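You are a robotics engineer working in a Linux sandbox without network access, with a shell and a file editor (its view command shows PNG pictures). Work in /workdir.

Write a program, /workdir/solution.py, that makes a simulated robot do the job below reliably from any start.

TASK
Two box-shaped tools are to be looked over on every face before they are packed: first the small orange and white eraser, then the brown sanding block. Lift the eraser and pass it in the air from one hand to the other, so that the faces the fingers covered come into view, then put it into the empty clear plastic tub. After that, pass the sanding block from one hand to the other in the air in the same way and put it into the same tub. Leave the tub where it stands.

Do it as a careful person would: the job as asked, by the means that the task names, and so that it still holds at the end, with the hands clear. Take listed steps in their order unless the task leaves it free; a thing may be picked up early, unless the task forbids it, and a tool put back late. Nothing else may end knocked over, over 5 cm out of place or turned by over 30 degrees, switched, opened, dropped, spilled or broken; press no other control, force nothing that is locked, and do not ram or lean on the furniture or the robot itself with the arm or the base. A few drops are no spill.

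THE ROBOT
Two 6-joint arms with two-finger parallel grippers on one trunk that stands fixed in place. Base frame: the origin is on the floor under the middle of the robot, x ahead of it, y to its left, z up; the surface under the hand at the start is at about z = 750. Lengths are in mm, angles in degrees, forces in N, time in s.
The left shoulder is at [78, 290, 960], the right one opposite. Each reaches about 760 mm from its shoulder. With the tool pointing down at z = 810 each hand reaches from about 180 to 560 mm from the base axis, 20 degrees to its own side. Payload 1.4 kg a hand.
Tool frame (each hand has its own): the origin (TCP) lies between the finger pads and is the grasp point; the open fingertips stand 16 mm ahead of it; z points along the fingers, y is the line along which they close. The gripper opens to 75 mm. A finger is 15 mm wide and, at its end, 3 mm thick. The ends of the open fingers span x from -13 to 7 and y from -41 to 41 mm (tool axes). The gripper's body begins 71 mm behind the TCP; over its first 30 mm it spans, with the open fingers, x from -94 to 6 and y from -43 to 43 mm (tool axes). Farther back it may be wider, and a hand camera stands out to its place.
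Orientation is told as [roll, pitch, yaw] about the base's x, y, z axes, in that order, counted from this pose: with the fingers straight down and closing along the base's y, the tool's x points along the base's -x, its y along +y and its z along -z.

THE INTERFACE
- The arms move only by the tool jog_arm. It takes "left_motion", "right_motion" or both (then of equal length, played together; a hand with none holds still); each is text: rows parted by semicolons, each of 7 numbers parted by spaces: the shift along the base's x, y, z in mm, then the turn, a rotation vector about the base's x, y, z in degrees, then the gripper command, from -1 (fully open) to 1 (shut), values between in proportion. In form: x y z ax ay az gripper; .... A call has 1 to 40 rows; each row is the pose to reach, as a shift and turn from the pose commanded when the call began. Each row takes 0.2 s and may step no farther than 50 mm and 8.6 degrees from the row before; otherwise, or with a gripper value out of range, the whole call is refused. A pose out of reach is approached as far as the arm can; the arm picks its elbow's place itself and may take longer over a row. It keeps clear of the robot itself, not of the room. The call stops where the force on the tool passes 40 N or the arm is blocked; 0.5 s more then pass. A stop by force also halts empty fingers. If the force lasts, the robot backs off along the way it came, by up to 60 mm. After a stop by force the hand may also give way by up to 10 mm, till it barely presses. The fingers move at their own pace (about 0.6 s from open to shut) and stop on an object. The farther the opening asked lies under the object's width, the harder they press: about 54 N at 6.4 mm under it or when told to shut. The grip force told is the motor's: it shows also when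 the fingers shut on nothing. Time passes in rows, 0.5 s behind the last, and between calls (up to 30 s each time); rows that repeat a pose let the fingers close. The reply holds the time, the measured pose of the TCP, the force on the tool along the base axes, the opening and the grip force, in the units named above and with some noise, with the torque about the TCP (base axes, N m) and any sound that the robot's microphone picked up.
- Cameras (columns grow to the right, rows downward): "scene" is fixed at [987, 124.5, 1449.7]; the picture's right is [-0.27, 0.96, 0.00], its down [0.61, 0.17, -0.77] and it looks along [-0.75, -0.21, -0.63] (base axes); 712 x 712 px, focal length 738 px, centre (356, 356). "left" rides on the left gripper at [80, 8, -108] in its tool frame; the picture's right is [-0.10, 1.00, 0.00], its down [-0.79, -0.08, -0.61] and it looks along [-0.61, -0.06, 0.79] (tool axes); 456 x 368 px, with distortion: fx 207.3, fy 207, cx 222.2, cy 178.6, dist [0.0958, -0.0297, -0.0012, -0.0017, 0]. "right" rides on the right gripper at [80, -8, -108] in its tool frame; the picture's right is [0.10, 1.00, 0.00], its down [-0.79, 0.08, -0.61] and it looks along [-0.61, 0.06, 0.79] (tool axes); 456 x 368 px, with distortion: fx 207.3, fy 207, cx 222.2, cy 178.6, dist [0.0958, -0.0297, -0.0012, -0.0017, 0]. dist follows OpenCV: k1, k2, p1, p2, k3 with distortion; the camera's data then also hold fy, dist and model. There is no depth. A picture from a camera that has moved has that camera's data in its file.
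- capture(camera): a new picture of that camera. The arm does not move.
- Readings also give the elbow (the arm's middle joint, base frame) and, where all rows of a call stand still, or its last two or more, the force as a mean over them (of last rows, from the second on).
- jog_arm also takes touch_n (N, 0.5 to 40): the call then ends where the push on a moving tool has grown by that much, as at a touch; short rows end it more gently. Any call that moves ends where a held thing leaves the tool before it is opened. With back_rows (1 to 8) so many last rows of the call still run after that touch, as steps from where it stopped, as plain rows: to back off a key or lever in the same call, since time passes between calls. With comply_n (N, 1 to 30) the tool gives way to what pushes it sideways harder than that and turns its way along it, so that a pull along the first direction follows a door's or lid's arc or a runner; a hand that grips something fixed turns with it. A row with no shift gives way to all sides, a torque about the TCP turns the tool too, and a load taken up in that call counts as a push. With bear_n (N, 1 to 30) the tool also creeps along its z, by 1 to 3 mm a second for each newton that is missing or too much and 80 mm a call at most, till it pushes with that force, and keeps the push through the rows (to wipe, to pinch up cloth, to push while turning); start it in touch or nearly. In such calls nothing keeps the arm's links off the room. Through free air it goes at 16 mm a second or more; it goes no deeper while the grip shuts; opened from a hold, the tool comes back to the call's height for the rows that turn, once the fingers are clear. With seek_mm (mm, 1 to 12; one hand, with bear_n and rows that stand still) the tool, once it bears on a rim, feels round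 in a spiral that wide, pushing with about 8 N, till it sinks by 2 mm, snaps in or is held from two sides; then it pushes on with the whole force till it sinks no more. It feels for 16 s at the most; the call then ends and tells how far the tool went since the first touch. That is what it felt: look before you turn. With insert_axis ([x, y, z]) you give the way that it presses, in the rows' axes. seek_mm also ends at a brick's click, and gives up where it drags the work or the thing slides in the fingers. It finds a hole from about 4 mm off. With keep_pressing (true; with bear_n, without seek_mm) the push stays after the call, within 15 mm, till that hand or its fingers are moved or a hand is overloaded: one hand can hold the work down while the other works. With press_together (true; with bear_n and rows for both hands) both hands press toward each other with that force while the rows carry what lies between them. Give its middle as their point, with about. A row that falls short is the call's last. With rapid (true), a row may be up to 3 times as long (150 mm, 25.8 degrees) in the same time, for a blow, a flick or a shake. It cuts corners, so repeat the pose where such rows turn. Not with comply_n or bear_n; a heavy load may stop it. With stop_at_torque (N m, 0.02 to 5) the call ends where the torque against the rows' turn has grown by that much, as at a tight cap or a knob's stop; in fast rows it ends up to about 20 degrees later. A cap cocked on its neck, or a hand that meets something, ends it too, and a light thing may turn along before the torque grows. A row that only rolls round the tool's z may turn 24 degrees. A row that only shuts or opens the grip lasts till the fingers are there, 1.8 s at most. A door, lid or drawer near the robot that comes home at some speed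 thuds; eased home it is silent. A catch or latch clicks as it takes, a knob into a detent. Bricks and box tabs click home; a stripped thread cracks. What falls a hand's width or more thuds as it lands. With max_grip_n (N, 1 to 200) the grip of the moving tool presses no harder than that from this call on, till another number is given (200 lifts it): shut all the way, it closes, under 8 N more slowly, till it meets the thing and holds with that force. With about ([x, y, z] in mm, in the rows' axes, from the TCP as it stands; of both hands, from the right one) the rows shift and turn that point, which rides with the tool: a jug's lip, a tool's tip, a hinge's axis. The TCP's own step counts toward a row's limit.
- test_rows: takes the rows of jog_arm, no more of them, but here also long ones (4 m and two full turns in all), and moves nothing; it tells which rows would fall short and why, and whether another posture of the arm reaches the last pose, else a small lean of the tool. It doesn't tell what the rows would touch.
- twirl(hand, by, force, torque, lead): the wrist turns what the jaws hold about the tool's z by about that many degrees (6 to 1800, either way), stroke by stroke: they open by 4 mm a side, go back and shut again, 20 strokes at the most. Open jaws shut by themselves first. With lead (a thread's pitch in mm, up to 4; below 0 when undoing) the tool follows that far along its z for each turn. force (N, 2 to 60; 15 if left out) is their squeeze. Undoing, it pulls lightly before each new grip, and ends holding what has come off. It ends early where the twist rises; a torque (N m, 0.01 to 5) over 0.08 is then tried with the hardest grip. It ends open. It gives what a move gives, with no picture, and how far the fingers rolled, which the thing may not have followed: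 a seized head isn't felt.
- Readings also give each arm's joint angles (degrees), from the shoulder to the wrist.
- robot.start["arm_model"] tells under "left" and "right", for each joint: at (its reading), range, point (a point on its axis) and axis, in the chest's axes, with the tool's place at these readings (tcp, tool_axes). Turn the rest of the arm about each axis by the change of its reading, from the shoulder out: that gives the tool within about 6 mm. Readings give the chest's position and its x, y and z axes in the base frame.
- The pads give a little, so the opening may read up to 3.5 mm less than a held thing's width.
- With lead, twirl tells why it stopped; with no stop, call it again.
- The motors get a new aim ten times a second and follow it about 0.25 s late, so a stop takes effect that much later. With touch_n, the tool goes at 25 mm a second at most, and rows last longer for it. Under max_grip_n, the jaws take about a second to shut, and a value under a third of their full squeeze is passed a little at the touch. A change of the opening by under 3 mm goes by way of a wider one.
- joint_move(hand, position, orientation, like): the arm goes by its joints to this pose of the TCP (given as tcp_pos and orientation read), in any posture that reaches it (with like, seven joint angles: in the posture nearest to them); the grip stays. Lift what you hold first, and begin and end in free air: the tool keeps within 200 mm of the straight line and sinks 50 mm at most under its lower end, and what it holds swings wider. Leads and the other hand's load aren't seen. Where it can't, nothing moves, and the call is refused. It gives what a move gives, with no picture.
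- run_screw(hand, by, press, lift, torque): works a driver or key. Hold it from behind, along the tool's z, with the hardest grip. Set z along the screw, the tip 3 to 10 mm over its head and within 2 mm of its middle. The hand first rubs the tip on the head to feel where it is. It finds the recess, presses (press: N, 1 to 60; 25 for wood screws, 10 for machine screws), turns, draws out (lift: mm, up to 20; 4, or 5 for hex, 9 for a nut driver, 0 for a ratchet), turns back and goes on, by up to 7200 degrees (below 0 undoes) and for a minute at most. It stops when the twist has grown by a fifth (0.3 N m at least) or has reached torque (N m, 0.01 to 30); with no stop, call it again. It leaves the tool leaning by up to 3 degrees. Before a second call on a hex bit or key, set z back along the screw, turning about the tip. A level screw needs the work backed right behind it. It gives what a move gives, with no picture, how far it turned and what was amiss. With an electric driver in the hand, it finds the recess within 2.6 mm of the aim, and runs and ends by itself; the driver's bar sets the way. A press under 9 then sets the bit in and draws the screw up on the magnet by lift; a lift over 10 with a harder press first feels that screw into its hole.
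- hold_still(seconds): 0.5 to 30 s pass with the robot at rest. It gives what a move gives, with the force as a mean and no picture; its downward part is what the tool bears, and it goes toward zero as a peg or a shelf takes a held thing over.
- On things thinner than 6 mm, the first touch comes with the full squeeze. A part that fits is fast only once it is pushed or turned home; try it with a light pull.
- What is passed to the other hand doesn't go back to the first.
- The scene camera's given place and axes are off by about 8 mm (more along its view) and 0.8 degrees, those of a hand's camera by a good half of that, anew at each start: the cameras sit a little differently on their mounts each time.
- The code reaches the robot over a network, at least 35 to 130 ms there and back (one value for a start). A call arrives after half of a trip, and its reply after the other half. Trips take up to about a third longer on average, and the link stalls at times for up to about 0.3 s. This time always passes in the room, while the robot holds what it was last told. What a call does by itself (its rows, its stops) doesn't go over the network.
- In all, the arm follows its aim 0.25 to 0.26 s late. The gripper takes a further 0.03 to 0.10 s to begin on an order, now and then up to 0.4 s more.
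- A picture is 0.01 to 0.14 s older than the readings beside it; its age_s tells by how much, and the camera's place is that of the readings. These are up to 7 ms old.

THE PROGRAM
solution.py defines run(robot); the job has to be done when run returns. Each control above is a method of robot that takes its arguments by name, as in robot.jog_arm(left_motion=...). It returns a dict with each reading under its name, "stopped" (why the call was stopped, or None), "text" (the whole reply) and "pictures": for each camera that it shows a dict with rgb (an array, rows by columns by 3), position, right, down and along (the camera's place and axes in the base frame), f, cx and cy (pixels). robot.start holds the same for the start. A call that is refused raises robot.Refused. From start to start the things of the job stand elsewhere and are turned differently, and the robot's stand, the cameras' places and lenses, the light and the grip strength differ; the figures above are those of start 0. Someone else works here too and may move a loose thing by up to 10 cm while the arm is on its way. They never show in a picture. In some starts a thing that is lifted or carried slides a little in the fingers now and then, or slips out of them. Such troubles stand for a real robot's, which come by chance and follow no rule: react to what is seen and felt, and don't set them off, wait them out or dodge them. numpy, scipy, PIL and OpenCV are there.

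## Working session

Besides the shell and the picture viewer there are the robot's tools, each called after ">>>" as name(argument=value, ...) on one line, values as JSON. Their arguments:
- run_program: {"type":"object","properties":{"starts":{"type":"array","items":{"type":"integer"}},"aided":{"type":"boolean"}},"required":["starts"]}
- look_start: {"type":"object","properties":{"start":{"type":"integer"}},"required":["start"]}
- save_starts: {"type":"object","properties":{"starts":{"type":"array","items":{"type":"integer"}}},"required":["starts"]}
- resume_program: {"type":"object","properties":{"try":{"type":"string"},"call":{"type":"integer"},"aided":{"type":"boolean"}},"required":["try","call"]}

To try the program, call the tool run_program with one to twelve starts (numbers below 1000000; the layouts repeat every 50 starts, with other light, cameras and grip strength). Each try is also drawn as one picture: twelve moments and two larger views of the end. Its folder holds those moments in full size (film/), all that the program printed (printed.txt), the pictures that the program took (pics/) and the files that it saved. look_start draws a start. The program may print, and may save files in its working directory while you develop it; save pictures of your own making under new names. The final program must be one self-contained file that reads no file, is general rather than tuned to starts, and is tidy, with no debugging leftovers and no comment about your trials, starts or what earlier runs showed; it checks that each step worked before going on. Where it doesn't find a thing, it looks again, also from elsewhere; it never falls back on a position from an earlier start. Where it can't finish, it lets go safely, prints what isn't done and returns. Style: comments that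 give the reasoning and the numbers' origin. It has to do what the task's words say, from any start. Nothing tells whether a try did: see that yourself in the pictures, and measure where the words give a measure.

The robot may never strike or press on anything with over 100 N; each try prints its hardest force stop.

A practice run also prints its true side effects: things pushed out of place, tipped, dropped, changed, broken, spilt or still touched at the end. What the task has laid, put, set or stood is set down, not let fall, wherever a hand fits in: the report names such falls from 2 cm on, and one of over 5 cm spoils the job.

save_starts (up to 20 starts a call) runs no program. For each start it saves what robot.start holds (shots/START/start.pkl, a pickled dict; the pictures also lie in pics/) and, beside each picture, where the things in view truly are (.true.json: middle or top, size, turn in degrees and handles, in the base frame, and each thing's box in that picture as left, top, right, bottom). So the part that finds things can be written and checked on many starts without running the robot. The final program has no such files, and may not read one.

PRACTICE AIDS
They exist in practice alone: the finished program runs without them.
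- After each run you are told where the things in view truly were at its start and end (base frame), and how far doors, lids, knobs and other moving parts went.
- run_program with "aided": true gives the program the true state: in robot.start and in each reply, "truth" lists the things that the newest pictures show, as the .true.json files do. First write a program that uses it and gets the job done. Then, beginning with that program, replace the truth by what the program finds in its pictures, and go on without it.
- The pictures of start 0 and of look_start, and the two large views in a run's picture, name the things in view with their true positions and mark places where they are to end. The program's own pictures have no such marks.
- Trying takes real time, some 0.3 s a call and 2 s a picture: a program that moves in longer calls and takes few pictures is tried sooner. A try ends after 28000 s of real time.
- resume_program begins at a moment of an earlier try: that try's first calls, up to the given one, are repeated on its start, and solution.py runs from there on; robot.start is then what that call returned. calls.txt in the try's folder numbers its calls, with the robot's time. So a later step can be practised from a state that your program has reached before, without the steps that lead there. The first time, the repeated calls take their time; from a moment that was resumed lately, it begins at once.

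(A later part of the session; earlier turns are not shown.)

```bash
cd /workdir && cat src/c_arm.py src/c_plan.py
```

```text
# ---------------------------------------------------------------- the arms' geometry

class Arm:
    """Joint angles from tool poses and back, for one pose or a stack, by the robot's arm model."""
    JOINTS = [0, 1, 3, 4, 5, 6]       # the third of the seven readings is no joint

    def __init__(self, start, side):
        model = start["arm_model"][side]
        chest = pose(true_axes(np.array(start["chest axes"]).T), start["chest position"])
        self.at = np.array(model["at"])[self.JOINTS] * DEG
        self.low, self.high = np.array(model["range"])[self.JOINTS].T * DEG
        self.points = p = carry(chest, np.array(model["point"])[self.JOINTS])
        self.axes = a = unit(np.array(model["axis"])[self.JOINTS] @ chest[:3, :3].T)
        self.home = chest @ pose(true_axes(np.array(model["tool_axes"]).T), model["tcp"])
        self.wrist = p[5] + a[5] * ((p[4] - p[5]) @ a[5])      # where the last two axes meet
        self.upper, self.fore = p[2] - p[1], p[3] - p[2]
        self.bend = angle_about(a[1], self.upper, self.fore)
        # With the elbow within some 20 degrees of straight, the hand strays from its reading
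        # by centimetres for seconds after each move, so that counts as the joint's limit.
        self.straight = self.at[2] - self.bend
        self.low[2] = self.straight + 22 * DEG

    def swing(self, joint, angle):
        point = self.points[joint]
        return pose(place=point) @ turned(self.axes[joint], angle) @ pose(place=-point)

    def tool(self, joints):
        result = self.home
        for joint in reversed(range(6)):
            result = self.swing(joint, joints[..., joint] - self.at[joint]) @ result
        return result

    def joints(self, tool):
        """The elbow-up posture.  The first joint turns the arm's plane through the wrist; the
        next three are parallel and pitch the hand in that plane; the last two make up the rest."""
        p, a = self.points, self.axes
        motion = tool @ inverse(self.home)
        slew = angle_about(a[0], self.wrist - p[0], carry(motion, self.wrist[None])[..., 0, :] - p[0])
        motion = self.swing(0, -slew) @ motion
        pitch = angle_about(a[1], a[5], motion[..., :3, :3] @ a[5])
        rest = turned(a[1], -pitch) @ motion
        tilt = angle_about(a[4], a[5], rest[..., :3, :3] @ a[5])
        roll = angle_about(a[5], a[4], (turned(a[4], -tilt) @ rest)[..., :3, :3] @ a[4])
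        span = (carry(motion, self.wrist[None])[..., 0, :] - p[1]
                - turned(a[1], pitch)[..., :3, :3] @ (self.wrist - p[3]))
        upper, fore = np.linalg.norm(self.upper), np.linalg.norm(self.fore)
        cosine = ((span ** 2).sum(-1) - upper ** 2 - fore ** 2) / (2 * upper * fore)
        # Beyond reach the bend goes on below zero, so that a search can tell how far beyond.
        elbow = np.arccos(np.clip(cosine, -1, 1)) - np.tanh(np.maximum(cosine - 1, 0)) - self.bend
        shoulder = angle_about(a[1], self.upper + turned(a[1], elbow)[..., :3, :3] @ self.fore, span)
        changes = np.stack([slew, shoulder, elbow, pitch - shoulder - elbow, tilt, roll], -1)
        return (self.at + changes + np.pi) % (2 * np.pi) - np.pi

    def margin(self, tool):
        """Degrees that the tightest joint has to spare at this pose."""
        joints = self.joints(tool)
        return np.minimum(joints - self.low, self.high - joints).min(-1) / DEG

    def strain(self, joints):
        """Two measures that grow as the elbow and the wrist come near to straight."""
        angles = np.stack([joints[..., 2] - self.straight, joints[..., 4]], -1)
        return 1 / np.maximum(np.sin(angles), 0.25)

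    def raised(self, joints, rise):
        """The posture with the hand higher by about rise, lifted from the shoulder so that the elbow stays bent."""
        lift = np.array([0, 1, 0, -1, 0, 0]) * DEG
        gain = (self.tool(joints + lift) - self.tool(joints))[..., 2, 3]
        return np.clip(joints + (rise / gain)[..., None] * lift, -np.inf, np.maximum(self.high, joints))


# ---------------------------------------------------------------- planning

# Each plan is the cheapest of many candidates.  A cost grows with the square of what a
# candidate lacks of a comfortable margin; small costs on top prefer an upright tool.
SPARE = 14.0                          # degrees that each joint should have left
ROOM = 12.0                           # mm that the hand should keep from things
MOST_LEAN, MOST_PITCH = 26 * DEG, 35 * DEG
# A hand may truly be 15 mm lower than it reads, and sags by as much again on a long way.
TRAVEL_Z = TABLE_Z + Tub.HEIGHT + 40
HOVER = TRAVEL_Z - TABLE_Z            # how far above its goal a hand begins to close in


def search(cost, bounds):
    """The parameters of least cost within these bounds; cost takes a stack of parameter sets."""
    results = []
    for seed in range(3):
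        results.append(differential_evolution(lambda tries: cost(tries.T), bounds, popsize=20, maxiter=60, seed=seed,
                                              vectorized=True, updating="deferred", polish=False))
        # Above this, a margin lacks some mm or degrees, and a fresh search may find a better hollow.
        if results[-1].fun < 25:
            break
    return min(results, key=lambda result: result.fun).x


def lack(value, wanted):
    return np.maximum(wanted - value, 0) ** 2


def turning_cost(tools, now):
    """Keeps a plan that is made again from close by from turning the hand round for a slight gain."""
    return 0 if now is None else 4 * (3 - (tools[:, :3, :3] * now[:3, :3]).sum((1, 2)))


def leaning(pitch, roll):
    """A turn about the tool's y, which leaves the pads' planes as they are, then about its x."""
    return turned(X, roll) @ turned(Y, pitch)


def reaching_to(tool, points, depth):
    """The tool poses, moved along their parent's z till the foremost of these points is at depth."""
    return shifted(z=depth - carry(tool, points)[..., 2].max(-1)) @ tool


def way_up(tool, slant):
    """The way out, per mm of height: straight up (slant 0), along the fingers (1) or between."""
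    way = -tool[:, :3, 2] * slant[:, None] + Z * (1 - slant[:, None])
    return way / np.maximum(way[:, 2:], 0.3)


def lengthwise(held):
    """The turn by right angles that names a held box's axes like the tool's own: y across the
    pads and x along the box toward its free end, which gravity can only turn toward the tool's z."""
    along = held[:3, 0] * np.sign(held[:3, 0] @ (X + Z))
    return squaring(held, frame(along, np.cross(along, Y)))


def in_tub(tub, at):
    return bool(TUB.distance(carry(inverse(tub), at[None, :3, 3]) * (1, 1, 0), inside=True)[0] > 0)


def room_among(points, things, inside):
    """Least distance of each set of points from the tub and the boxes in things: {model: pose}."""
    room = np.full(points.shape[:-2], np.inf)
    for model, at in things.items():
        local = carry(inverse(at), points)
        room = np.minimum(room, (TUB.distance(local, inside) if model is TUB else model.distance(local)).min(-1))
    return room


class Grasp:
    """How a hand takes a lying box: by its two sides, near one end.

    The other end is then on the camera's side, where the fingers' edges are straight and
    leave most room for the second hand.  tool and way are in the box's axes."""

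    def __init__(self, arm, box, at, others, now=None):
        self.arm, self.box, self.at, self.others, self.now = arm, box, at, others, now
        index, up = upper_side(at)
        self.upright = squaring(at, frame(at[:3, 0 if index else 1], -up))
        self.length, self.width, self.height = np.abs(self.upright[:3, :3].T) @ box.size
        self.inside = in_tub(others[TUB], at)
        # Between the tub's walls there is only room for a narrow and shallow grasp.
        leeway, most_depth = (12, 18) if self.inside else (18, 28)
        self.opening = min(self.width + leeway, FULL_OPENING)
        self.points = gripper_points(self.opening)
        # The tips stop 4 mm short of the table, except at a thin box, where they need all its height.
        self.depth = min(max(self.height - 4, 13), most_depth)
        # Leaning sideways lifts one finger, which must still meet the box 8 mm under its top.
        self.most_roll = roll = np.arcsin(min(2 * (self.depth - 8) / (self.opening + self.width), 0.4))
        bounds = [(-1, 1), (-MOST_PITCH, MOST_PITCH), (-roll, roll), (0, 1), (0, self.length / 2)]
        choice = search(lambda tries: self.judge(tries)[0], bounds)
        self.choice = choice #dev
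        self.cost, self.spare, self.room, self.tool, self.way = (value[0] for value in self.judge(choice[None]))
        # The tub is light, so a finger that brushes its wall only shifts it a little.
        self.possible = index != 0 and self.spare > 3 and self.room > (-4 if self.inside else 2)

    def judge(self, tries):
        flip, pitch, roll, slant, inset = tries.T
        # The pads cover about the outer third, unless something is in the way there.
        from_end = 13 + (self.length - 62) / 3 + inset
        lean = shifted(x=from_end - self.length / 2) @ leaning(pitch, roll)
        # Leaning sideways, the tool is shifted so that the tips still straddle the box evenly.
        lean = shifted(y=-lean[:, 1, 2] * (FINGER_TIP - self.depth / 2)) @ lean
        lean = reaching_to(lean, self.points[:8], self.depth - self.height / 2)
        tool = self.upright @ turned(Z, np.pi * (flip > 0)) @ lean
        world = self.at @ tool
        way = way_up(world, slant)
        path = np.array([pose(place=rise * way) @ world for rise in (0, 15, 35, HOVER)])
        spare = self.arm.margin(path[[0, -1]]).min(0)
        # The fingers' slanting backs come close to the table when the tool leans their way.
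        heel = self.height / 2 - carry(lean, self.points[self.points[:, 2] < -40])[..., 2].max(-1)
        room = np.minimum(room_among(carry(path[:3], self.points), self.others, self.inside).min(0), heel - 6)
        # Held farther in, by however much, the box will have to be set aside and taken anew.
        cost = (lack(spare, SPARE) + 2 * lack(room, ROOM) + 0.02 * lack(spare, 30) + (1 - slant) ** 2
                + 40 * np.tanh(inset / 4) + (pitch / (8 * DEG)) ** 2 + 25 * (roll / self.most_roll) ** 2
                + turning_cost(world, self.now))
        return cost, spare, room, tool, way @ self.at[:3, :3]

    def way_with_load(self):
        """The way out: the way in, unless the box would catch on something, such as the tub's overhanging rim."""
        asides = np.array(list(itertools.product(*2 * [np.arange(-2, 3) / 4], [0])))
        ways, tool = self.at[:3, :3] @ self.way + asides, self.at @ self.tool
        rises = np.array([pose(place=rise * ways) for rise in (20, 40, 60, HOVER)])
        points = np.vstack([carry(self.at, self.box.points), carry(tool, self.points)])
        room = room_among(carry(rises[:3], points), self.others, self.inside).min(0)
        cost = lack(room, ROOM) + lack(self.arm.margin(rises[3] @ tool), SPARE / 2) + 100 * (asides ** 2).sum(1)
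        note('lift', asides[np.argmin(cost)], room[np.argmin(cost)], room[12]) #dev
        return ways[np.argmin(cost)] @ self.at[:3, :3]


def second_grip(size, offset, pitch):
    """Tool pose of the second hand in a box's axes, if those are named as the tool's own.

    The tool stands back from the middle by offset.  Its tips reach over the middle of the
    pads' faces but stop 3 mm short of the far side, on which the box is to be stood."""
    tool = shifted(x=-offset) @ turned(Y, pitch)
    return reaching_to(tool, gripper_points(0)[:8], min(size[2] - 3, 38) - size[2] / 2)


class Placing:
    """Where a hand sets a box down, and along which way it goes in and out.

    thing, way and the pose reserved for the block are in the axes of the site: the tub, or a
    spot on the table.  Far parts can only be reached with a leaning tool.  Before the pass the
    grip is still open to choice (held is None), and is pitched so that the box stays level."""

    def __init__(self, arm, box, site, things, held=None, now=None, reserved=None,
                 floor=Tub.FLOOR, along=(-55, 55), across=(-40, 40)):
        self.arm, self.box, self.site, self.things = arm, box, site, things
        self.held, self.now, self.reserved, self.floor = held, now, reserved, floor
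        self.inside, self.to_one_side = site is things[TUB], sum(across) != 0
        self.square = turned(X, 90 * DEG) if held is None else lengthwise(held)
        self.size = np.abs(self.square[:3, :3].T) @ box.size
        self.opening = min(self.size[1] + 12, 70)
        self.points = gripper_points(self.opening)
        lean = (-MOST_LEAN, MOST_LEAN)
        choice = search(lambda tries: self.judge(tries)[0], [along, across, (-np.pi, np.pi), lean, lean, lean, (0, 1)])
        self.pitch = choice[3]
        self.choice = choice #dev
        self.cost, self.spare, self.room, self.thing, self.way = (value[0] for value in self.judge(choice[None]))
        self.possible = self.spare > 3 and self.room > 2

    def judge(self, tries):
        along, across, turn, pitch, tilt, roll, slant = tries.T
        if self.held is None:
            grip = self.square @ second_grip(self.size, self.size[0] / 4, pitch)
        else:
            grip, pitch = inverse(self.held), 0
        thing = shifted(along, across) @ turned(Z, turn) @ pose(DOWN) @ leaning(tilt, roll) @ inverse(self.square)
        lowest = np.minimum(carry(thing, self.box.corners)[..., 2].min(-1),
                            carry(thing @ grip, self.points[:8])[..., 2].min(-1))
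        thing = shifted(z=self.floor - lowest) @ thing
        tool = self.site @ thing @ grip
        way = way_up(tool, slant)
        rises = np.array([pose(place=rise * way) for rise in (0, 20, 45, 70, HOVER)])
        spare = self.arm.margin(rises[[0, -1]] @ tool).min(0)
        rooms = np.array([room_among(carry(rises[:4] @ at, points), self.things, self.inside).min(0)
                          for at, points in ((tool, self.points), (self.site @ thing, self.box.points))])
        room = rooms.min(0)
        # A box that is let go while tilted by more than some 20 degrees would topple.
        cost = (lack(spare, SPARE) + 2 * lack(room, ROOM) + 0.02 * lack(spare, 30)
                + 0.05 * lack(rooms, 2 * ROOM).sum(0) + (1 - slant) ** 2 + turning_cost(tool, self.now)
                + (pitch / (10 * DEG)) ** 2 + (tilt / (3 * DEG)) ** 2 + (roll / (4 * DEG)) ** 2)
        if self.reserved is not None:
            cost += lack(room_among(carry(thing, self.box.points), {BLOCK: self.reserved}, True), 24) / 2
        if self.to_one_side:
            cost += lack(np.abs(across), 22) / 10
        if not self.inside:            # it has to be picked up again, by a hand that is turned otherwise
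            berth = room_among(carry(self.site @ thing, self.box.points), self.things, False)
            cost += lack(berth, 90) / 20 + (across / 50) ** 2
        return cost, spare, room, thing, way @ self.site[:3, :3]


def shared_placing(arms, tub):
    """The eraser's placing that leaves the block, which the other arm brings, a good place too."""
    plans = []
    for across in ((-40, 0), (0, 40)):
        block = Placing(arms[1], BLOCK, tub, {TUB: tub}, across=across)
        eraser = Placing(arms[0], ERASER, tub, {TUB: tub}, reserved=block.thing)
        plans.append((block.cost + eraser.cost, eraser))
        eraser.block = block #dev
    return min(plans, key=lambda plan: plan[0])[1]


class Passing:
    """How the second hand takes a box from the first, and where in the air they meet.

    The second hand comes from the side, at right angles to the first and with its straight
    edges facing the first one's, and closes on the two faces that the first does not cover."""
    # Held out like this, a hand may truly be 60 mm from where it reads.  So the second hand looks
    # from far back along its z before it comes to its stand-off, and the box is kept higher than usual.
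    FAR, STAND_OFF, RETREAT = (120.0, 160.0), 75.0, 70.0

    def __init__(self, giver, taker, box, pitch, avoid=()):
        self.giver, self.taker, self.box, self.avoid = giver, taker, box, avoid
        held = giver.held
        square = lengthwise(held) @ pose(frame(-X, SIDE[giver.side] * Y))
        self.size = size = np.abs(square[:3, :3].T) @ box.size
        self.opening = min(size[1] + 26, FULL_OPENING)
        self.release = min(size[2] + 20, FULL_OPENING)
        # As near the middle as leaves room between the hands; if none does, with less pitch.
        offsets = np.arange(size[0] / 6, size[0] / 2 - 9)
        for share in (1, 0.5, 0):
            grips = square @ second_grip(size, offsets, np.full(len(offsets), pitch * share))
            rooms = self.between(held @ grips)
            choice = np.argmin(2 * lack(rooms, ROOM + 2) + 4 * np.arange(len(offsets)))
            self.grip, self.room = grips[choice], rooms[choice]
            if self.room > ROOM - 4:
                break
        # Around this pose both arms have most to spare: the first hand points forward on the
        # second one's side, and the second hand's camera looks down on the box.
        self.usual = pose(frame((0, -0.6 * SIDE[giver.side], -0.8), X), (490, -200 * SIDE[giver.side], 950))
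        choice = search(lambda tries: self.judge(tries)[0], [(-60, 60), (-80, 80), (-30, 70)] + 3 * [(-0.5, 0.5)])
        self.cost, self.spare, self.tool = (value[0] for value in self.judge(choice[None]))
        self.choice = choice #dev
        self.possible = self.spare > 3 and self.room > ROOM / 2

    def between(self, takers):
        """Least room between the hands as one comes and the other goes; takers in the giver's axes."""
        backs = [shifted(z=-back) for back in (0, 15, 30)]
        ways = np.array([takers @ back for back in backs] + [inverse(back) @ takers for back in backs])
        return np.minimum(
            gripper_distance(carry(ways, gripper_points(self.opening, 4)), self.release).min((0, -1)),
            gripper_distance(carry(inverse(ways), gripper_points(self.release, 4)), self.opening).min((0, -1)))

    def judge(self, tries):
        shift, turn = tries[:, :3], tries[:, 3:]
        giver = pose(rot(turn) @ self.usual[:3, :3], self.usual[:3, 3] + shift)
        taker = giver @ self.giver.held @ self.grip
        spare, low = np.inf, carry(giver @ self.giver.held, self.box.corners)[..., 2].min(-1) - 40
        for hand, tool, back in ((self.giver, giver, self.RETREAT), (self.taker, taker, self.FAR[0])):
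            ends = np.array([tool, tool @ shifted(z=-back)])
            spare = np.minimum(spare, hand.arm.margin(ends).min(0))
            low = np.minimum(low, carry(ends, gripper_points(FULL_OPENING, 30))[..., 2].min((0, -1)))
        cost = lack(spare, 28) / 4 + lack(low, TRAVEL_Z) + ((shift / 25) ** 2 + (turn / (6 * DEG)) ** 2).sum(1)
        for place in self.avoid:
            cost += lack(np.linalg.norm(giver[:, :3, 3] - place, axis=1), 70) / 20
        return cost, spare, giver
```

```bash
cd /workdir && cat src/d_hand.py
```

```text
# ---------------------------------------------------------------- moving a hand

# How far each joint's command can change before friction lets the joint follow (either way
# from the middle), from the difference between commanded and read angles.
PLAY = np.array([0.2, 0.7, 0.35, 0.2, 0.3, 0.2]) * DEG
ROW_TURN, MOST_ROWS = 6.5 * DEG, 40   # under the interface's 8.6 degrees a row; its rows a call
ROW_STRAIN = 0.06                     # a third of the change at which a stretched arm begins to stray
BRISK, GENTLE = 35.0, 8.0             # mm a row: in free air, and close to things


def beeline(a, b):
    """Closely spaced poses on the straight way from a to b."""
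    shift, turn = difference(a, b)
    share = np.linspace(0, 1, 10 + int(np.linalg.norm(shift) + np.linalg.norm(turn) / DEG))[:, None]
    return pose(rot(share * turn) @ a[:3, :3], a[:3, 3] + share * shift)


def camera_pose(picture):
    axes = np.column_stack([picture["right"], picture["down"], picture["along"]])
    return pose(true_axes(axes), picture["position"])


class Hand:
    """One arm with its gripper and camera.  All its poses are as the robot reads them."""

    def __init__(self, robot, side, readings):
        self.robot, self.side, self.readings = robot, side, readings
        self.arm = Arm(robot.start, side)
        self.grip = -1.0
        self.slack = np.zeros(6)          # where each joint's command stands within its play
        self.box, self.held = None, None  # what it holds, and that box's pose in tool axes
        self.last_look = None             # the picture for which that pose holds
        self.failures = 0                 # steps that have failed since it took that box
        self.way_out = None               # while it is among things: the pose to go back to
        picture = robot.start["pictures"][side]
        self.given_mount = inverse(self.tool) @ camera_pose(picture)
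        self.mount, self.calibrated = self.given_mount, False
        self.calibrate(picture)

    def calibrate(self, picture):
        """Learn where the camera truly sits, if the empty fingers show well in this picture."""
        quality, mount = fit_mount(picture, self.given_mount, self.side, self.opening)
        note(self.side, 'mount', quality, difference(self.given_mount, mount)[0]) #dev
        if quality > SEEN:
            self.mount, self.calibrated = mount, True

    @property
    def tool(self):
        axes = Rotation.from_euler("xyz", self.readings[self.side + "_orientation"], degrees=True)
        return pose(axes.as_matrix() @ DOWN, self.readings[self.side + "_tcp_pos"])

    @property
    def opening(self):
        return self.readings[self.side + "_opening"]

    def jog(self, rows):
        text = ";".join(" ".join("%.2f" % value for value in (*row, self.grip)) for row in rows)
        try:
            self.readings.update(self.robot.jog_arm(**{self.side + "_motion": text}))
        except self.robot.Refused as refusal:
            raise Trouble("a move of the %s hand was refused: %s" % (self.side, refusal))
        if self.readings["stopped"]:
            self.slack = np.zeros(6)
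            raise Trouble("the %s hand was stopped: %s" % (self.side, self.readings["stopped"]))

    def set_opening(self, opening):
        grip = 1 - 2 * opening / FULL_OPENING
        if grip != self.grip:
            self.grip = grip
            self.jog(np.zeros((2, 6)))

    def grips(self, box, held):
        """Whether the shut fingers stand on the box, sitting so; the pads give by up to 3.5 mm."""
        width = np.abs(held[1, :3]).round() @ box.size
        return self.grip == 1 and width - 5 < self.opening < width + 3

    def take(self, box, at):
        """Shut the fingers on a box that is seen at this pose."""
        held, opening = centred(inverse(self.tool) @ at), self.opening
        self.set_opening(0)
        note('closed', self.side, self.opening, held[:3, 3]) #dev
        if not self.grips(box, held):
            self.set_opening(opening)
            raise Trouble("the %s hand did not get the %s" % (self.side, box.name))
        self.box, self.held, self.last_look, self.failures = box, held, None, 0
        self.look()

    def holds(self):
        """Whether the box that the hand took is still in it."""
        if self.box and not self.grips(self.box, self.held):
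            self.box = None
        return self.box is not None

    def let_go(self, opening):
        self.box = None
        self.set_opening(opening)

    def follow(self, path, pace):
        """Run along closely spaced poses, the first of which is where the hand is."""
        shifts = np.linalg.norm(np.diff(path[:, :3, 3], axis=0), axis=1)
        turns = np.linalg.norm(rotvec(inverse(path[:-1]) @ path[1:]), axis=1)
        strains = np.abs(np.diff(self.arm.strain(self.arm.joints(path)), axis=0)).max(1)
        effort = np.append(0, np.cumsum(np.max([shifts / pace, turns / ROW_TURN, strains / ROW_STRAIN], 0)))
        marks = np.linspace(0, effort[-1], 2 + int(effort[-1]))[1:-1]
        poses = path[[0, *np.searchsorted(effort, marks), -1]]
        before = self.arm.joints(self.tool)
        for first in range(0, len(poses) - 1, MOST_ROWS):
            rows = [difference(poses[first], p) for p in poses[first + 1:first + 1 + MOST_ROWS]]
            self.jog([(*shift, *turn / DEG) for shift, turn in rows])
        # A joint that moved was dragged along, so its command leads by the whole play.
        asked = self.arm.joints(path[-1]) - self.arm.joints(path[0])
        moved = self.arm.joints(self.tool) - before
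        self.slack = np.where(moved * np.sign(asked) > 0.25 * PLAY, np.sign(moved) * PLAY,
                              np.clip(self.slack + asked - moved, -PLAY, PLAY))

    def go(self, goal, pace=GENTLE, within=2.0, tries=3):
        """Go straight to a pose, and correct till the reading is within so many mm and degrees.

        Returns False if the hand stays behind, as when it rests on something."""
        if self.arm.margin(goal) < -3:
            raise Trouble("the %s hand cannot reach where it should go" % self.side)
        wanted, in_vain = self.arm.joints(goal), np.zeros(3)
        for _ in range(tries):
            start = self.tool
            if apart(start, goal) < within:
                break
            # Each joint is told to go beyond by the play that it has to take up.
            error = wanted - self.arm.joints(start)
            lead = np.where(np.abs(error) > 0.05 * DEG, np.sign(error) * PLAY - self.slack, 0)
            self.follow(beeline(start, self.arm.tool(wanted + lead)), pace)
            note('    go', apart(start, goal), apart(self.tool, goal)) #dev
            way, made = (difference(start, end)[0] for end in (goal, self.tool))
            in_vain = in_vain + way if made @ way < 0.3 * way @ way else np.zeros(3)
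            # Friction swallows less than this; more would only press harder, so it is taken back.
            if np.linalg.norm(in_vain) > 11:
                self.follow(beeline(self.tool, nudged(self.tool, -in_vain)), pace)
                note('    STALL', in_vain) #dev
                return False
        return True

    def travel(self, goal):
        """Go a long way by turning all joints evenly, raised wherever that would lead too low."""
        if apart(self.tool, goal) < 15:
            return
        start, end = self.arm.joints(self.tool), self.arm.joints(goal)
        joints = np.linspace(start, end, 10 + int(4 * np.abs(end - start).max() / DEG))
        points, height = gripper_points(FULL_OPENING, 30), TRAVEL_Z
        if self.box:
            # A load that slides may swing down by half its length, so the way arches by that.
            points = np.vstack([points, carry(self.held, self.box.corners)])
            places = self.arm.tool(joints)[:, :2, 3]
            from_ends = np.linalg.norm(places[:, None] - places[[0, -1]], axis=-1).min(1)
            height = height + np.minimum(from_ends / 2, self.box.size[0] / 2)
        for _ in range(2):
            lowest = carry(self.arm.tool(joints), points)[..., 2].min(1)
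            joints = self.arm.raised(joints, np.maximum(height - lowest, 0))
        path = self.arm.tool(joints)
        self.follow(np.concatenate([beeline(self.tool, path[0]), path, beeline(path[-1], goal)]), BRISK)
        note(self.side, 'travel off', *difference(self.tool, goal), 'margin', self.arm.margin(path).min()) #dev
        # In free air the hand ends within 20 mm of its goal; farther off, it presses on something.
        if apart(self.tool, goal) > 28:
            self.follow(beeline(self.tool, nudged(self.tool, difference(goal, self.tool)[0])), BRISK)
            raise Trouble("the %s hand did not get to where it was sent" % self.side)

    def withdraw(self):
        """Go back out from among things."""
        if self.way_out is not None:
            self.follow(beeline(self.tool, self.way_out), 2 * GENTLE)
            self.way_out = None

    def park(self):
        """Out to the side, clear of the other arm and of the scene camera's view; a load stays over the table."""
        x, pitch = (420, 20 * DEG) if self.box else (300, 0)
        self.travel(pose(rot(-pitch * Y) @ DOWN, (x, 460 * SIDE[self.side], 980)))

    def look(self, aloft=False):
        """A new picture from the hand's camera, with the hand's own parts and its load masked."""
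        picture = self.robot.capture(camera=self.side)["pictures"][self.side]
        if not (self.calibrated or self.box):
            self.calibrate(picture)
        tool = camera_pose(picture) @ inverse(self.given_mount)
        view = View(picture, tool @ self.mount)
        view.pivot, view.aloft = tool[:3, 3], aloft or self.box is not None
        view.hidden = view.cover([carry(tool, piece) for piece in gripper_pieces(self.opening)], 3)
        view.picture = picture #dev
        if self.box:
            self.check_load(view, tool)
            view.hidden |= view.cover([carry(tool @ self.held, self.box.corners)], 4)
        return view

    def inspect_load(self):
        """Learn how the box sits now, before a plan is made for it."""
        with contextlib.suppress(Misfit):
            self.look()

    def check_load(self, view, tool):
        """Make sure that the box is still held, and that it sits as it did."""
        box, before = self.box, self.held
        if not self.holds():
            raise Trouble("the %s hand has lost the %s" % (self.side, box.name))
        self.last_look = self.last_look or view
        if self.last_look is view or looks_the_same(view, self.last_look, box, tool @ before):
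            show(view, 'same', box, tool @ self.held, 1, extra=(tool, before)) #dev
            return
        self.last_look = view
        self.held = refit_held(view, tool, box, before)
        quality = refit_held.quality #dev
        show(view, 'load', box, tool @ self.held, quality, extra=(tool, before)) #dev
        note('load', self.side, quality, self.held[:3, 3], rotvec(self.held @ lengthwise(self.held)) / DEG, 'op', self.opening) #dev
        if apart(before, self.held) > 5:
            raise Misfit("the %s has shifted in the %s hand" % (box.name, self.side))


class Watch:
    """A thing at rest as one hand's camera sees it, while that hand closes in on it.

    The hand's errors of reading go into the pose that it sees, so they cancel when the hand is
    steered by that pose.  Goals are tool poses in the thing's own axes."""

    def __init__(self, hand, model, at, in_front=None):
        self.hand, self.model, self.at, self.in_front = hand, model, at, in_front
        self.first_axes = at[:3, :3]
        self.up = upper_side(at)[1] @ at[:3, :3] if in_front is None else None

    def look(self, least=SEEN):
        # One picture tells a box's turn only roughly; tied to the first look's, it cannot creep.
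        prior = near(pose(self.first_axes, self.at[:3, 3]), 5, 2 * DEG)
        view = self.hand.look(aloft=self.in_front is not None)
        quality, at = track(view, self.model, self.at, prior, 8, self.in_front)
        show(view, 'watch', self.model, at, quality, self.in_front, extra=(self.at, self.first_axes)) #dev
        note('watch', self.model.name, quality, difference(self.at, at)[0], difference(self.at, at)[1] / DEG) #dev
        if quality < least:
            raise Trouble("the %s is not where the %s hand last saw it" % (self.model.name, self.hand.side))
        if quality > SEEN:
            self.at = at

    def advance(self, goal, **options):
        """Move to a goal.  A standing thing that seems tilted shows by how much the hand's own tilt
        is misread; the shift is turned back by that, so that the hand goes truly down and not askew."""
        shift, turn = difference(self.hand.tool, self.at @ goal)
        if self.up is not None:
            shift = rot(turn_onto(self.at[:3, :3] @ self.up, Z)) @ shift
        return self.hand.go(nudged(self.hand.tool, shift, turn), **options)

    def steer(self, goal, looks, within=3.0, least=SEEN):
        """Move and look in turn till the hand is seen to be at the goal, within so many mm and degrees."""
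        free = self.advance(goal)
        for _ in range(looks):
            self.look(least)
            note('  steer', difference(self.hand.tool, self.at @ goal)[0], difference(self.hand.tool, self.at @ goal)[1] / DEG) #dev
            # A hand that rests on something only a little short of its goal is there.
            if apart(self.hand.tool, self.at @ goal) < (within if free else 2 * within):
                return
            if not free:
                raise Trouble("the %s hand is held up on its way to the %s" % (self.hand.side, self.model.name))
            free = self.advance(goal)

    def way_out(self, way):
        """The pose above the hand's present one, along a way that is given in the thing's axes."""
        level = rot(turn_onto(self.at[:3, :3] @ self.up, Z)) @ self.at[:3, :3]
        return nudged(self.hand.tool, HOVER * level @ way)
```

```bash
cd /workdir && cat src/e_job.py
```

```text
# ---------------------------------------------------------------- the job

ATTEMPTS = 20                         # for each box; a slide, a slip or a moved thing costs one
# Where a hand looks down from if the scene camera misses something: x, and y on its own side.
LOOKOUTS = ((340, 330), (440, 330), (440, 130), (340, 110))
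# The fingers hide a part of each picture, least when nearly shut.  So that this is another part of
# the table each time, searches take turns with these openings and outward shifts of the places.
# By the camera's and the fingers' geometry, the first two together show nearly all that is in reach.
SEARCHES = ((6, 0), (FULL_OPENING, 60), (6, 100), (FULL_OPENING, 0))
MOST_LOOKS = 3                        # from above a thing, each followed by a new plan


def levelled(view, model, at, floor=shifted(z=TABLE_Z)):
    """A fitted pose set level with the floor and moved along the line of sight till the thing is on it."""
    at, eye = inverse(floor) @ at, (inverse(floor) @ view.camera)[:3, 3]
    index, up = upper_side(at)
    height, sight = 0 if model is TUB else model.size[index] / 2, at[:3, 3] - eye
    return floor @ pose(rot(turn_onto(up, Z)) @ at[:3, :3], eye + sight * (height - eye[2]) / sight[2])


def same_way_round(tub, before):
    """The tub looks the same after half a turn; this is the one of its two poses that is nearer before."""
    return tub if tub[:3, 0] @ before[:3, 0] > 0 else tub @ turned(Z, np.pi)


def similar_posture(a, b):
    """Whether the arm's readings err about alike at these two tool poses, so that one look serves both."""
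    return np.linalg.norm(difference(a, b)[1]) < 30 * DEG


def bottom(box, at):
    return carry(at, box.corners)[:, 2].min()


class Job:
    def __init__(self, robot):
        self.robot, self.readings = robot, dict(robot.start)
        self.hands = {side: Hand(robot, side, self.readings) for side in SIDE}
        self.things = {}                  # where the tub and the boxes that are still to be fetched lie
        self.stale = True                 # whether they have to be found anew
        self.searches = itertools.cycle(SEARCHES)
        self.owner = {}                   # the hand that last held each box
        self.passed = set()               # the boxes that have gone from hand to hand
        self.to_stay = set()              # those of them that are in the tub and are not to be taken up again
        self.packed = {}                  # those that were then seen there, with their poses in the tub's axes
        self.misses = []                  # where a hand, looking from close by, did not find the present box
        self.blind_spots = []             # where in the air the second hand did not see it
        self.intent = None                # the placing in view of which the present box is passed

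    def partner(self, hand):
        return self.hands[OTHER[hand.side]]

    # ------------------------------------------------------------ looking

    def views(self):
        """Pictures of the table: the scene camera's and, as long as more are wanted, the free hands'."""
        for hand in self.hands.values():
            hand.park()
        picture = self.robot.capture(camera="scene")["pictures"]["scene"]
        view = View(picture, camera_pose(picture))
        view.picture = picture #dev
        yield view
        opening, outward = next(self.searches)
        for hand in self.hands.values():
            if not hand.box:
                hand.set_opening(opening)
                for x, y in LOOKOUTS:
                    hand.travel(pose(DOWN, (x, (y + outward) * SIDE[hand.side], TRAVEL_Z + 40)))
                    yield hand.look()
                hand.park()

    def survey(self, wanted):
        """Find the wanted things anew, and on the way any other box that the hands must keep clear of."""
        held = [hand.box for hand in self.hands.values()]
        models = [model for model in (TUB, BLOCK, ERASER) if model not in held and model not in self.packed]
        best, things = dict.fromkeys(models, FAIR), {}
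        # Where the box has twice turned out not to be, there is a look-alike.
        ruled_out = [a for a, b in itertools.combinations(self.misses, 2) if np.linalg.norm(a - b) < 25]
        for view in self.views():
            if view.pivot is None:
                board = find_board(view, shifted(650, 0, TABLE_Z), 150, 700)
                note('board', None if board is None else board[:3, 3]) #dev
                things.update({} if board is None else {BOARD: board})
            for model in (model for model in models if best[model] < SURE):
                quality, at = find_tub(view) if model is TUB else find_box(view, model, ruled_out)
                # The board's edges can pass for the tub, whose middle must be half its width in front of them.
                if quality and model is TUB and BOARD in things and at[0, 3] + TUB.SEAM[1] > things[BOARD][0, 3]:
                    quality -= 0.2
                show(view, 'survey', model, at, quality) #dev
                note('survey', model.name, quality, None if at is None else (levelled(view, model, at)[:3, 3], upper_side(at)[0])) #dev
                if quality > best[model]:
                    best[model], things[model] = quality, levelled(view, model, at)
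                    if model is ERASER and BLOCK in things:
                        # Seen against the block's top, it must have fallen onto the block.
                        on_top = levelled(view, model, at, shifted(z=2 * things[BLOCK][2, 3] - TABLE_Z))
                        foot = np.append(on_top[:2, 3], bottom(ERASER, on_top))
                        if room_among(foot[None], {BLOCK: things[BLOCK]}, False) < 1:
                            things[model] = on_top
            # If steps keep failing, the scene camera may err widely; what a hand sees then counts for more.
            if view.pivot is None and min(hand.failures for hand in self.hands.values()) >= 2:
                best = dict.fromkeys(models, FAIR)
            if all(best[model] >= SURE for model in wanted):
                break
        for model in wanted:
            if model not in things:
                self.misses = []
                raise Trouble("the %s was not found" % model.name)
        things[TUB] = same_way_round(things[TUB], self.things.get(TUB, things[TUB]))
        self.things, self.stale = things, False

    def in_tub_things(self, tub):
        return {TUB: tub, **{box: tub @ at for box, at in self.packed.items()}}

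    # ------------------------------------------------------------ the steps

    def choose_grasp(self, box, others):
        """The hand that gets at a box best; a box that has slipped goes back to the same hand if it can."""
        plans = [(hand, Grasp(hand.arm, box, self.things[box], others)) for hand in self.hands.values()]
        note('grasps', [(h.side, round(g.cost, 1), round(g.spare), round(g.room)) for h, g in plans]) #dev
        plans = [(hand, grasp) for hand, grasp in plans if grasp.possible]
        return min(plans, key=lambda plan: (plan[0] is not self.owner.get(box), plan[1].cost), default=None)

    def others(self, box):
        """What a hand must keep clear of at a box: all but the box itself and what it lies on."""
        level = bottom(box, self.things[box])
        things = {**self.things, **self.in_tub_things(self.things[TUB])}
        return {model: at for model, at in things.items()
                if model in (TUB, BOARD) or (model is not box and at[2, 3] > level)}

    def sight_box(self, hand, box, others):
        """Where a hand that is over a box sees it and the things near it: (pose, others)."""
        at, view = self.things[box], hand.look()
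        quality, seen = refind_box(view, box, at, bottom(box, at))
        show(view, 'hover', box, seen, quality, extra=at) #dev
        note('hover', quality, difference(at, seen)[0], difference(at, seen)[1] / DEG) #dev
        if quality < SEEN:
            self.misses.append(at[:2, 3])
            raise Trouble("the %s is not where it was seen" % box.name)
        # The things near by seem to be off as the box does; tub and board are looked at if they show.
        error = seen @ squaring(seen, at[:3, :3]) @ inverse(at)
        others = {model: error @ p for model, p in others.items()}
        if BOARD in others:
            board = find_board(view, others[BOARD] @ shifted(y=at[1, 3]), 40, 200)
            note('nearboard', None if board is None else (inverse(others[BOARD]) @ board)[:3, 3]) #dev
            others[BOARD] = others[BOARD] if board is None else board
        quality, tub = track(view, TUB, others[TUB], near(others[TUB], 8, 4 * DEG), 15)
        show(view, 'neartub', TUB, tub, quality) #dev
        note('neartub', quality, difference(others[TUB], tub)[0]) #dev
        if quality > SURE:
            others[TUB] = tub
            # The tub, being large, tells the distance better than the eraser in it does.
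            if box is ERASER and in_tub(tub, seen):
                seen = levelled(view, box, seen, tub @ shifted(z=TUB.FLOOR))
        return seen, others

    def pick(self, box, hand, grasp):
        """Take a lying box and lift it."""
        self.partner(hand).park()
        others = grasp.others
        for looks in itertools.count():
            above = grasp.at @ pose(place=HOVER * grasp.way) @ grasp.tool
            settled = looks == MOST_LOOKS or (looks and similar_posture(hand.tool, above))
            hand.set_opening(grasp.opening)
            hand.travel(above)
            if settled:
                break
            grasp = Grasp(hand.arm, box, *self.sight_box(hand, box, others), hand.tool)
            note('grasp', hand.side, grasp.cost, grasp.spare, grasp.room, grasp.choice[1:3] / DEG, grasp.choice[3:]) #dev
            if not grasp.possible:
                raise Trouble("the %s hand cannot get at the %s" % (hand.side, box.name))

        # An eraser in the tub shows only dimly through the wall, so the hand is then steered by the tub.
        by_tub = box is ERASER and grasp.inside
        watch = Watch(hand, TUB, grasp.others[TUB]) if by_tub else Watch(hand, box, grasp.at)
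        lies = inverse(watch.at) @ grasp.at
        hand.way_out = hand.tool
        if grasp.room < 2 * ROOM:
            watch.steer(lies @ pose(place=80 * grasp.way) @ grasp.tool, 2)
        watch.steer(lies @ pose(place=(grasp.depth + 10) * grasp.way) @ grasp.tool, 3)
        watch.steer(lies @ grasp.tool, 2)
        hand.take(box, watch.at @ lies)
        if hand is not self.owner.get(box):
            self.passed.discard(box)
        self.to_stay.discard(box)
        self.owner[box], self.misses = hand, []
        del self.things[box]
        hand.way_out = watch.way_out(lies[:3, :3] @ grasp.way_with_load())
        hand.withdraw()

    def pass_over(self, box, giver):
        """Hold a box out in the air and have the other hand take it."""
        taker = self.partner(giver)
        giver.inspect_load()
        passing = Passing(giver, taker, box, self.intent.pitch, self.blind_spots[-2:])
        note('passing', passing.cost, passing.spare, passing.room, passing.choice, 'pitch', self.intent.pitch / DEG, inverse(passing.grip)[:3, 3]) #dev
        if not passing.possible:
            self.put_aside(giver)
            raise Misfit("the %s could not be passed as it was held" % box.name)
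        taker.park()
        giver.travel(passing.tool)
        giver.look()
        taker.set_opening(passing.opening)
        offered = giver.tool @ giver.held
        in_front = [carry(inverse(giver.held), piece) for piece in gripper_pieces(giver.opening)]

        def sight(at, reach, backs):
            """Where the taker sees the box, from the first of these distances that shows it well."""
            for back in backs:
                taker.travel(at @ passing.grip @ shifted(z=-back))
                view = taker.look(aloft=True)
                quality, found = find_offered(view, box, pose(offered[:3, :3], at[:3, 3]), reach, in_front)
                show(view, 'pass', box, found, quality, in_front, extra=pose(offered[:3, :3], at[:3, 3])) #dev
                note('pass', back, quality, difference(at, found)[0], difference(offered, found)[1] / DEG) #dev
                if quality > SEEN:
                    return found
            raise Trouble("the %s hand does not see the %s" % (taker.side, box.name))

        # Should this fail, the next pass is made against another background.
        self.blind_spots.append(passing.tool[:3, 3])
        seen = sight(offered, (65, 65), passing.FAR)
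        seen = sight(seen, (14, 30), (passing.STAND_OFF, passing.STAND_OFF + 20))
        watch = Watch(taker, box, seen, in_front)
        taker.way_out = taker.tool
        watch.steer(passing.grip @ shifted(z=-min(passing.size[2], 38) - 10), 3)
        # Between four fingers little of the box shows, so a poor last look is not held against it.
        watch.steer(passing.grip, 1, least=SEEN / 2)
        self.robot.capture(camera="scene") #dev
        taker.take(box, watch.at)
        taker.way_out, self.blind_spots = None, []
        giver.way_out = giver.tool @ shifted(z=-passing.RETREAT)
        self.owner[box] = taker
        self.passed.add(box)
        giver.let_go(passing.release)
        giver.withdraw()

    def plan_placing(self, hand, tub, now=None):
        """A place on the tub's floor or, where what lies there leaves none, on top of that."""
        reserved = self.intent.reserved if hand.box is ERASER else None
        placing = Placing(hand.arm, hand.box, tub, self.in_tub_things(tub), hand.held, now, reserved)
        if placing.room < ROOM / 2 and self.packed:
            top = max(carry(at, box.corners)[:, 2].max() for box, at in self.packed.items())
            on_top = Placing(hand.arm, hand.box, tub, {TUB: tub}, hand.held, now, floor=top)
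            placing = min(placing, on_top, key=lambda plan: plan.cost)
        note('placing', placing.cost, placing.spare, placing.room, placing.choice[:2], placing.choice[2:6] / DEG, placing.choice[6], 'floor', placing.floor) #dev
        if not placing.possible:
            box = hand.box
            self.put_aside(hand)
            raise Misfit("the %s did not fit into the tub as it was held" % box.name)
        return placing

    def sight_tub(self, hand):
        """Where a hand that is over the tub sees it; if its load hides much of it, from a step aside."""
        tub, view = self.things[TUB], hand.look()

        def shown_after(step):
            return Traced(view, TUB, nudged(tub, -step)).share_shown

        steps = [length * rot(angle * DEG * Z) @ X for length in (70, 120) for angle in range(0, 360, 30)]
        steps = [step for step in steps if hand.arm.margin(nudged(hand.tool, step)) > 6]
        if steps and shown_after(np.zeros(3)) < 0.55:
            hand.travel(nudged(hand.tool, max(steps, key=shown_after)))
            view = hand.look()
        # Farther from where it is expected, a fit has to be better to be believed.
        for reach, least in ((60, FAIR), (130, SURE)):
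            quality, seen = find_tub(view, tub, reach)
            show(view, 'tub', TUB, seen, quality, extra=tub) #dev
            if quality > least:
                note('tub', quality, difference(tub, seen)[0], difference(tub, same_way_round(seen, tub))[1] / DEG, 'shown', shown_after(np.zeros(3))) #dev
                return same_way_round(seen, tub)
        raise Trouble("the tub is not where it was seen")

    def set_down(self, box, hand):
        """Stand a box in the tub, let go, and see that it stays there."""
        def over(rise):
            return pose(place=rise * placing.way) @ placing.thing @ inverse(hand.held)

        self.partner(hand).park()
        hand.inspect_load()
        placing = self.plan_placing(hand, self.things[TUB])
        for looks in itertools.count():
            settled = looks == MOST_LOOKS or (looks and similar_posture(hand.tool, placing.site @ over(HOVER)))
            hand.travel(placing.site @ over(HOVER))
            if settled:
                break
            placing = self.plan_placing(hand, self.sight_tub(hand), hand.tool)

        watch = Watch(hand, TUB, placing.site)
        hand.way_out = hand.tool
        # The block may hide most of the tub, so a poor look leaves the tub's pose as it was.
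        watch.steer(over(TUB.HEIGHT - placing.floor + 20), 3, within=4, least=SEEN / 2)
        watch.steer(over(25), 1, least=SEEN / 2)
        # The arm is so soft that aiming 3 mm into the floor only makes sure of a light touch;
        # the hand is sent on a second time only if it is still a good way off.
        watch.advance(over(-3), within=10, tries=2)
        hand.way_out = watch.way_out(placing.way)
        hand.let_go(placing.opening)
        self.to_stay.add(box)
        hand.withdraw()

        view = hand.look()
        quality, tub = track(view, TUB, watch.at, near(watch.at, 8, 3 * DEG), 15)
        guess = tub @ placing.thing
        found, at = refind_box(view, box, guess, bottom(box, guess))
        show(view, 'after', box, at, found, extra=guess) #dev
        note('after', quality, found, (inverse(tub) @ at)[:3, 3], placing.thing[:3, 3], upper_side(at)[0]) #dev
        if min(quality, found) < SEEN or not in_tub(tub, at):
            raise Trouble("the %s is not seen where it was set down" % box.name)
        self.packed[box] = inverse(tub) @ at

    def put_aside(self, hand):
        """Set what a hand holds on a free spot of the table, in the middle of that arm's reach."""
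        site = shifted(480, 230 * SIDE[hand.side], TABLE_Z)
        placing = Placing(hand.arm, hand.box, site, self.things, hand.held,
                          floor=0, along=(-30, 30), across=(-140, 140))
        note('aside', placing.cost, placing.spare, placing.room, placing.choice[:2], placing.choice[2:6] / DEG) #dev
        above, down = (site @ pose(place=rise * placing.way) @ placing.thing @ inverse(hand.held)
                       for rise in (HOVER, -5))
        self.partner(hand).park()
        hand.travel(above)
        hand.way_out = hand.tool
        hand.go(down, tries=1)
        self.things[hand.box] = site @ placing.thing
        hand.let_go(placing.opening)
        hand.withdraw()

    # ------------------------------------------------------------ trying till it is done

    def attempt(self, box):
        """Go on with a box from wherever it now is."""
        holding = any(hand.holds() for hand in self.hands.values())
        if self.stale or not (holding or box in self.things):
            self.survey([TUB] if holding else [TUB, box])
        tub = self.things[TUB]
        if not holding:
            plan = self.choose_grasp(box, self.others(box))
            if box in self.passed and in_tub(tub, self.things[box]):
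                if box in self.to_stay or not plan or plan[0] is not self.owner[box]:
                    self.packed[box] = inverse(tub) @ self.things[box]
                    return
                # It slipped into the tub; as a hand fits in, one try is made to set it down properly.
                self.to_stay.add(box)
            if not plan:
                raise Trouble("no hand can get at the %s" % box.name)
            arms = (self.partner(plan[0]).arm, plan[0].arm)
            self.intent = (shared_placing(arms, tub) if box is ERASER
                           else Placing(arms[0], box, tub, self.in_tub_things(tub)))
            self.pick(box, *plan)
        if self.owner[box].failures >= 2:
            # The box may sit otherwise than it seems to, or hide too much from the hand's camera.
            self.put_aside(self.owner[box])
            raise Misfit("the %s was set aside to be taken anew" % box.name)
        if box not in self.passed:
            self.pass_over(box, self.owner[box])
        self.set_down(box, self.owner[box])

    def back_off(self):
        """After a trouble: let things come to rest and bring the hands out into free air."""
        self.readings.update(self.robot.hold_still(seconds=1))
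        for hand in self.hands.values():
            if not hand.holds() and hand.grip == 1:
                hand.let_go(min(hand.opening + 20, FULL_OPENING))
            hand.withdraw()

    def deliver(self, box):
        """Whether the box could be passed and packed."""
        self.stale = True
        for tried in range(ATTEMPTS):
            try:
                if tried:
                    self.back_off()
                self.attempt(box)
                return True
            except Trouble as trouble:
                print("%s%s." % (str(trouble)[0].upper(), str(trouble)[1:]))
                note('TROUBLE', trouble) #dev
                if not isinstance(trouble, Misfit):
                    self.stale = True
                    for hand in self.hands.values():
                        hand.failures += 1
        return False

    def finish(self):
        """Put down whatever is still held and take both hands away."""
        for _ in range(3):
            try:
                self.back_off()
                for hand in self.hands.values():
                    if hand.holds():
                        self.put_aside(hand)
                for hand in self.hands.values():
                    hand.park()
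                return
            except Trouble as trouble:
                print("While clearing away, %s." % trouble)


def run(robot):
    job = Job(robot)
    for box in (ERASER, BLOCK):
        if not job.deliver(box):
            break
    job.finish()
    for box in (ERASER, BLOCK):
        if box in job.packed:
            print("Done: the %s was passed from hand to hand and is in the tub." % box.name)
        elif box in job.passed:
            print("Not done: the %s was passed from hand to hand but is not seen in the tub." % box.name)
        else:
            print("Not done: the %s is neither passed nor packed." % box.name)
```

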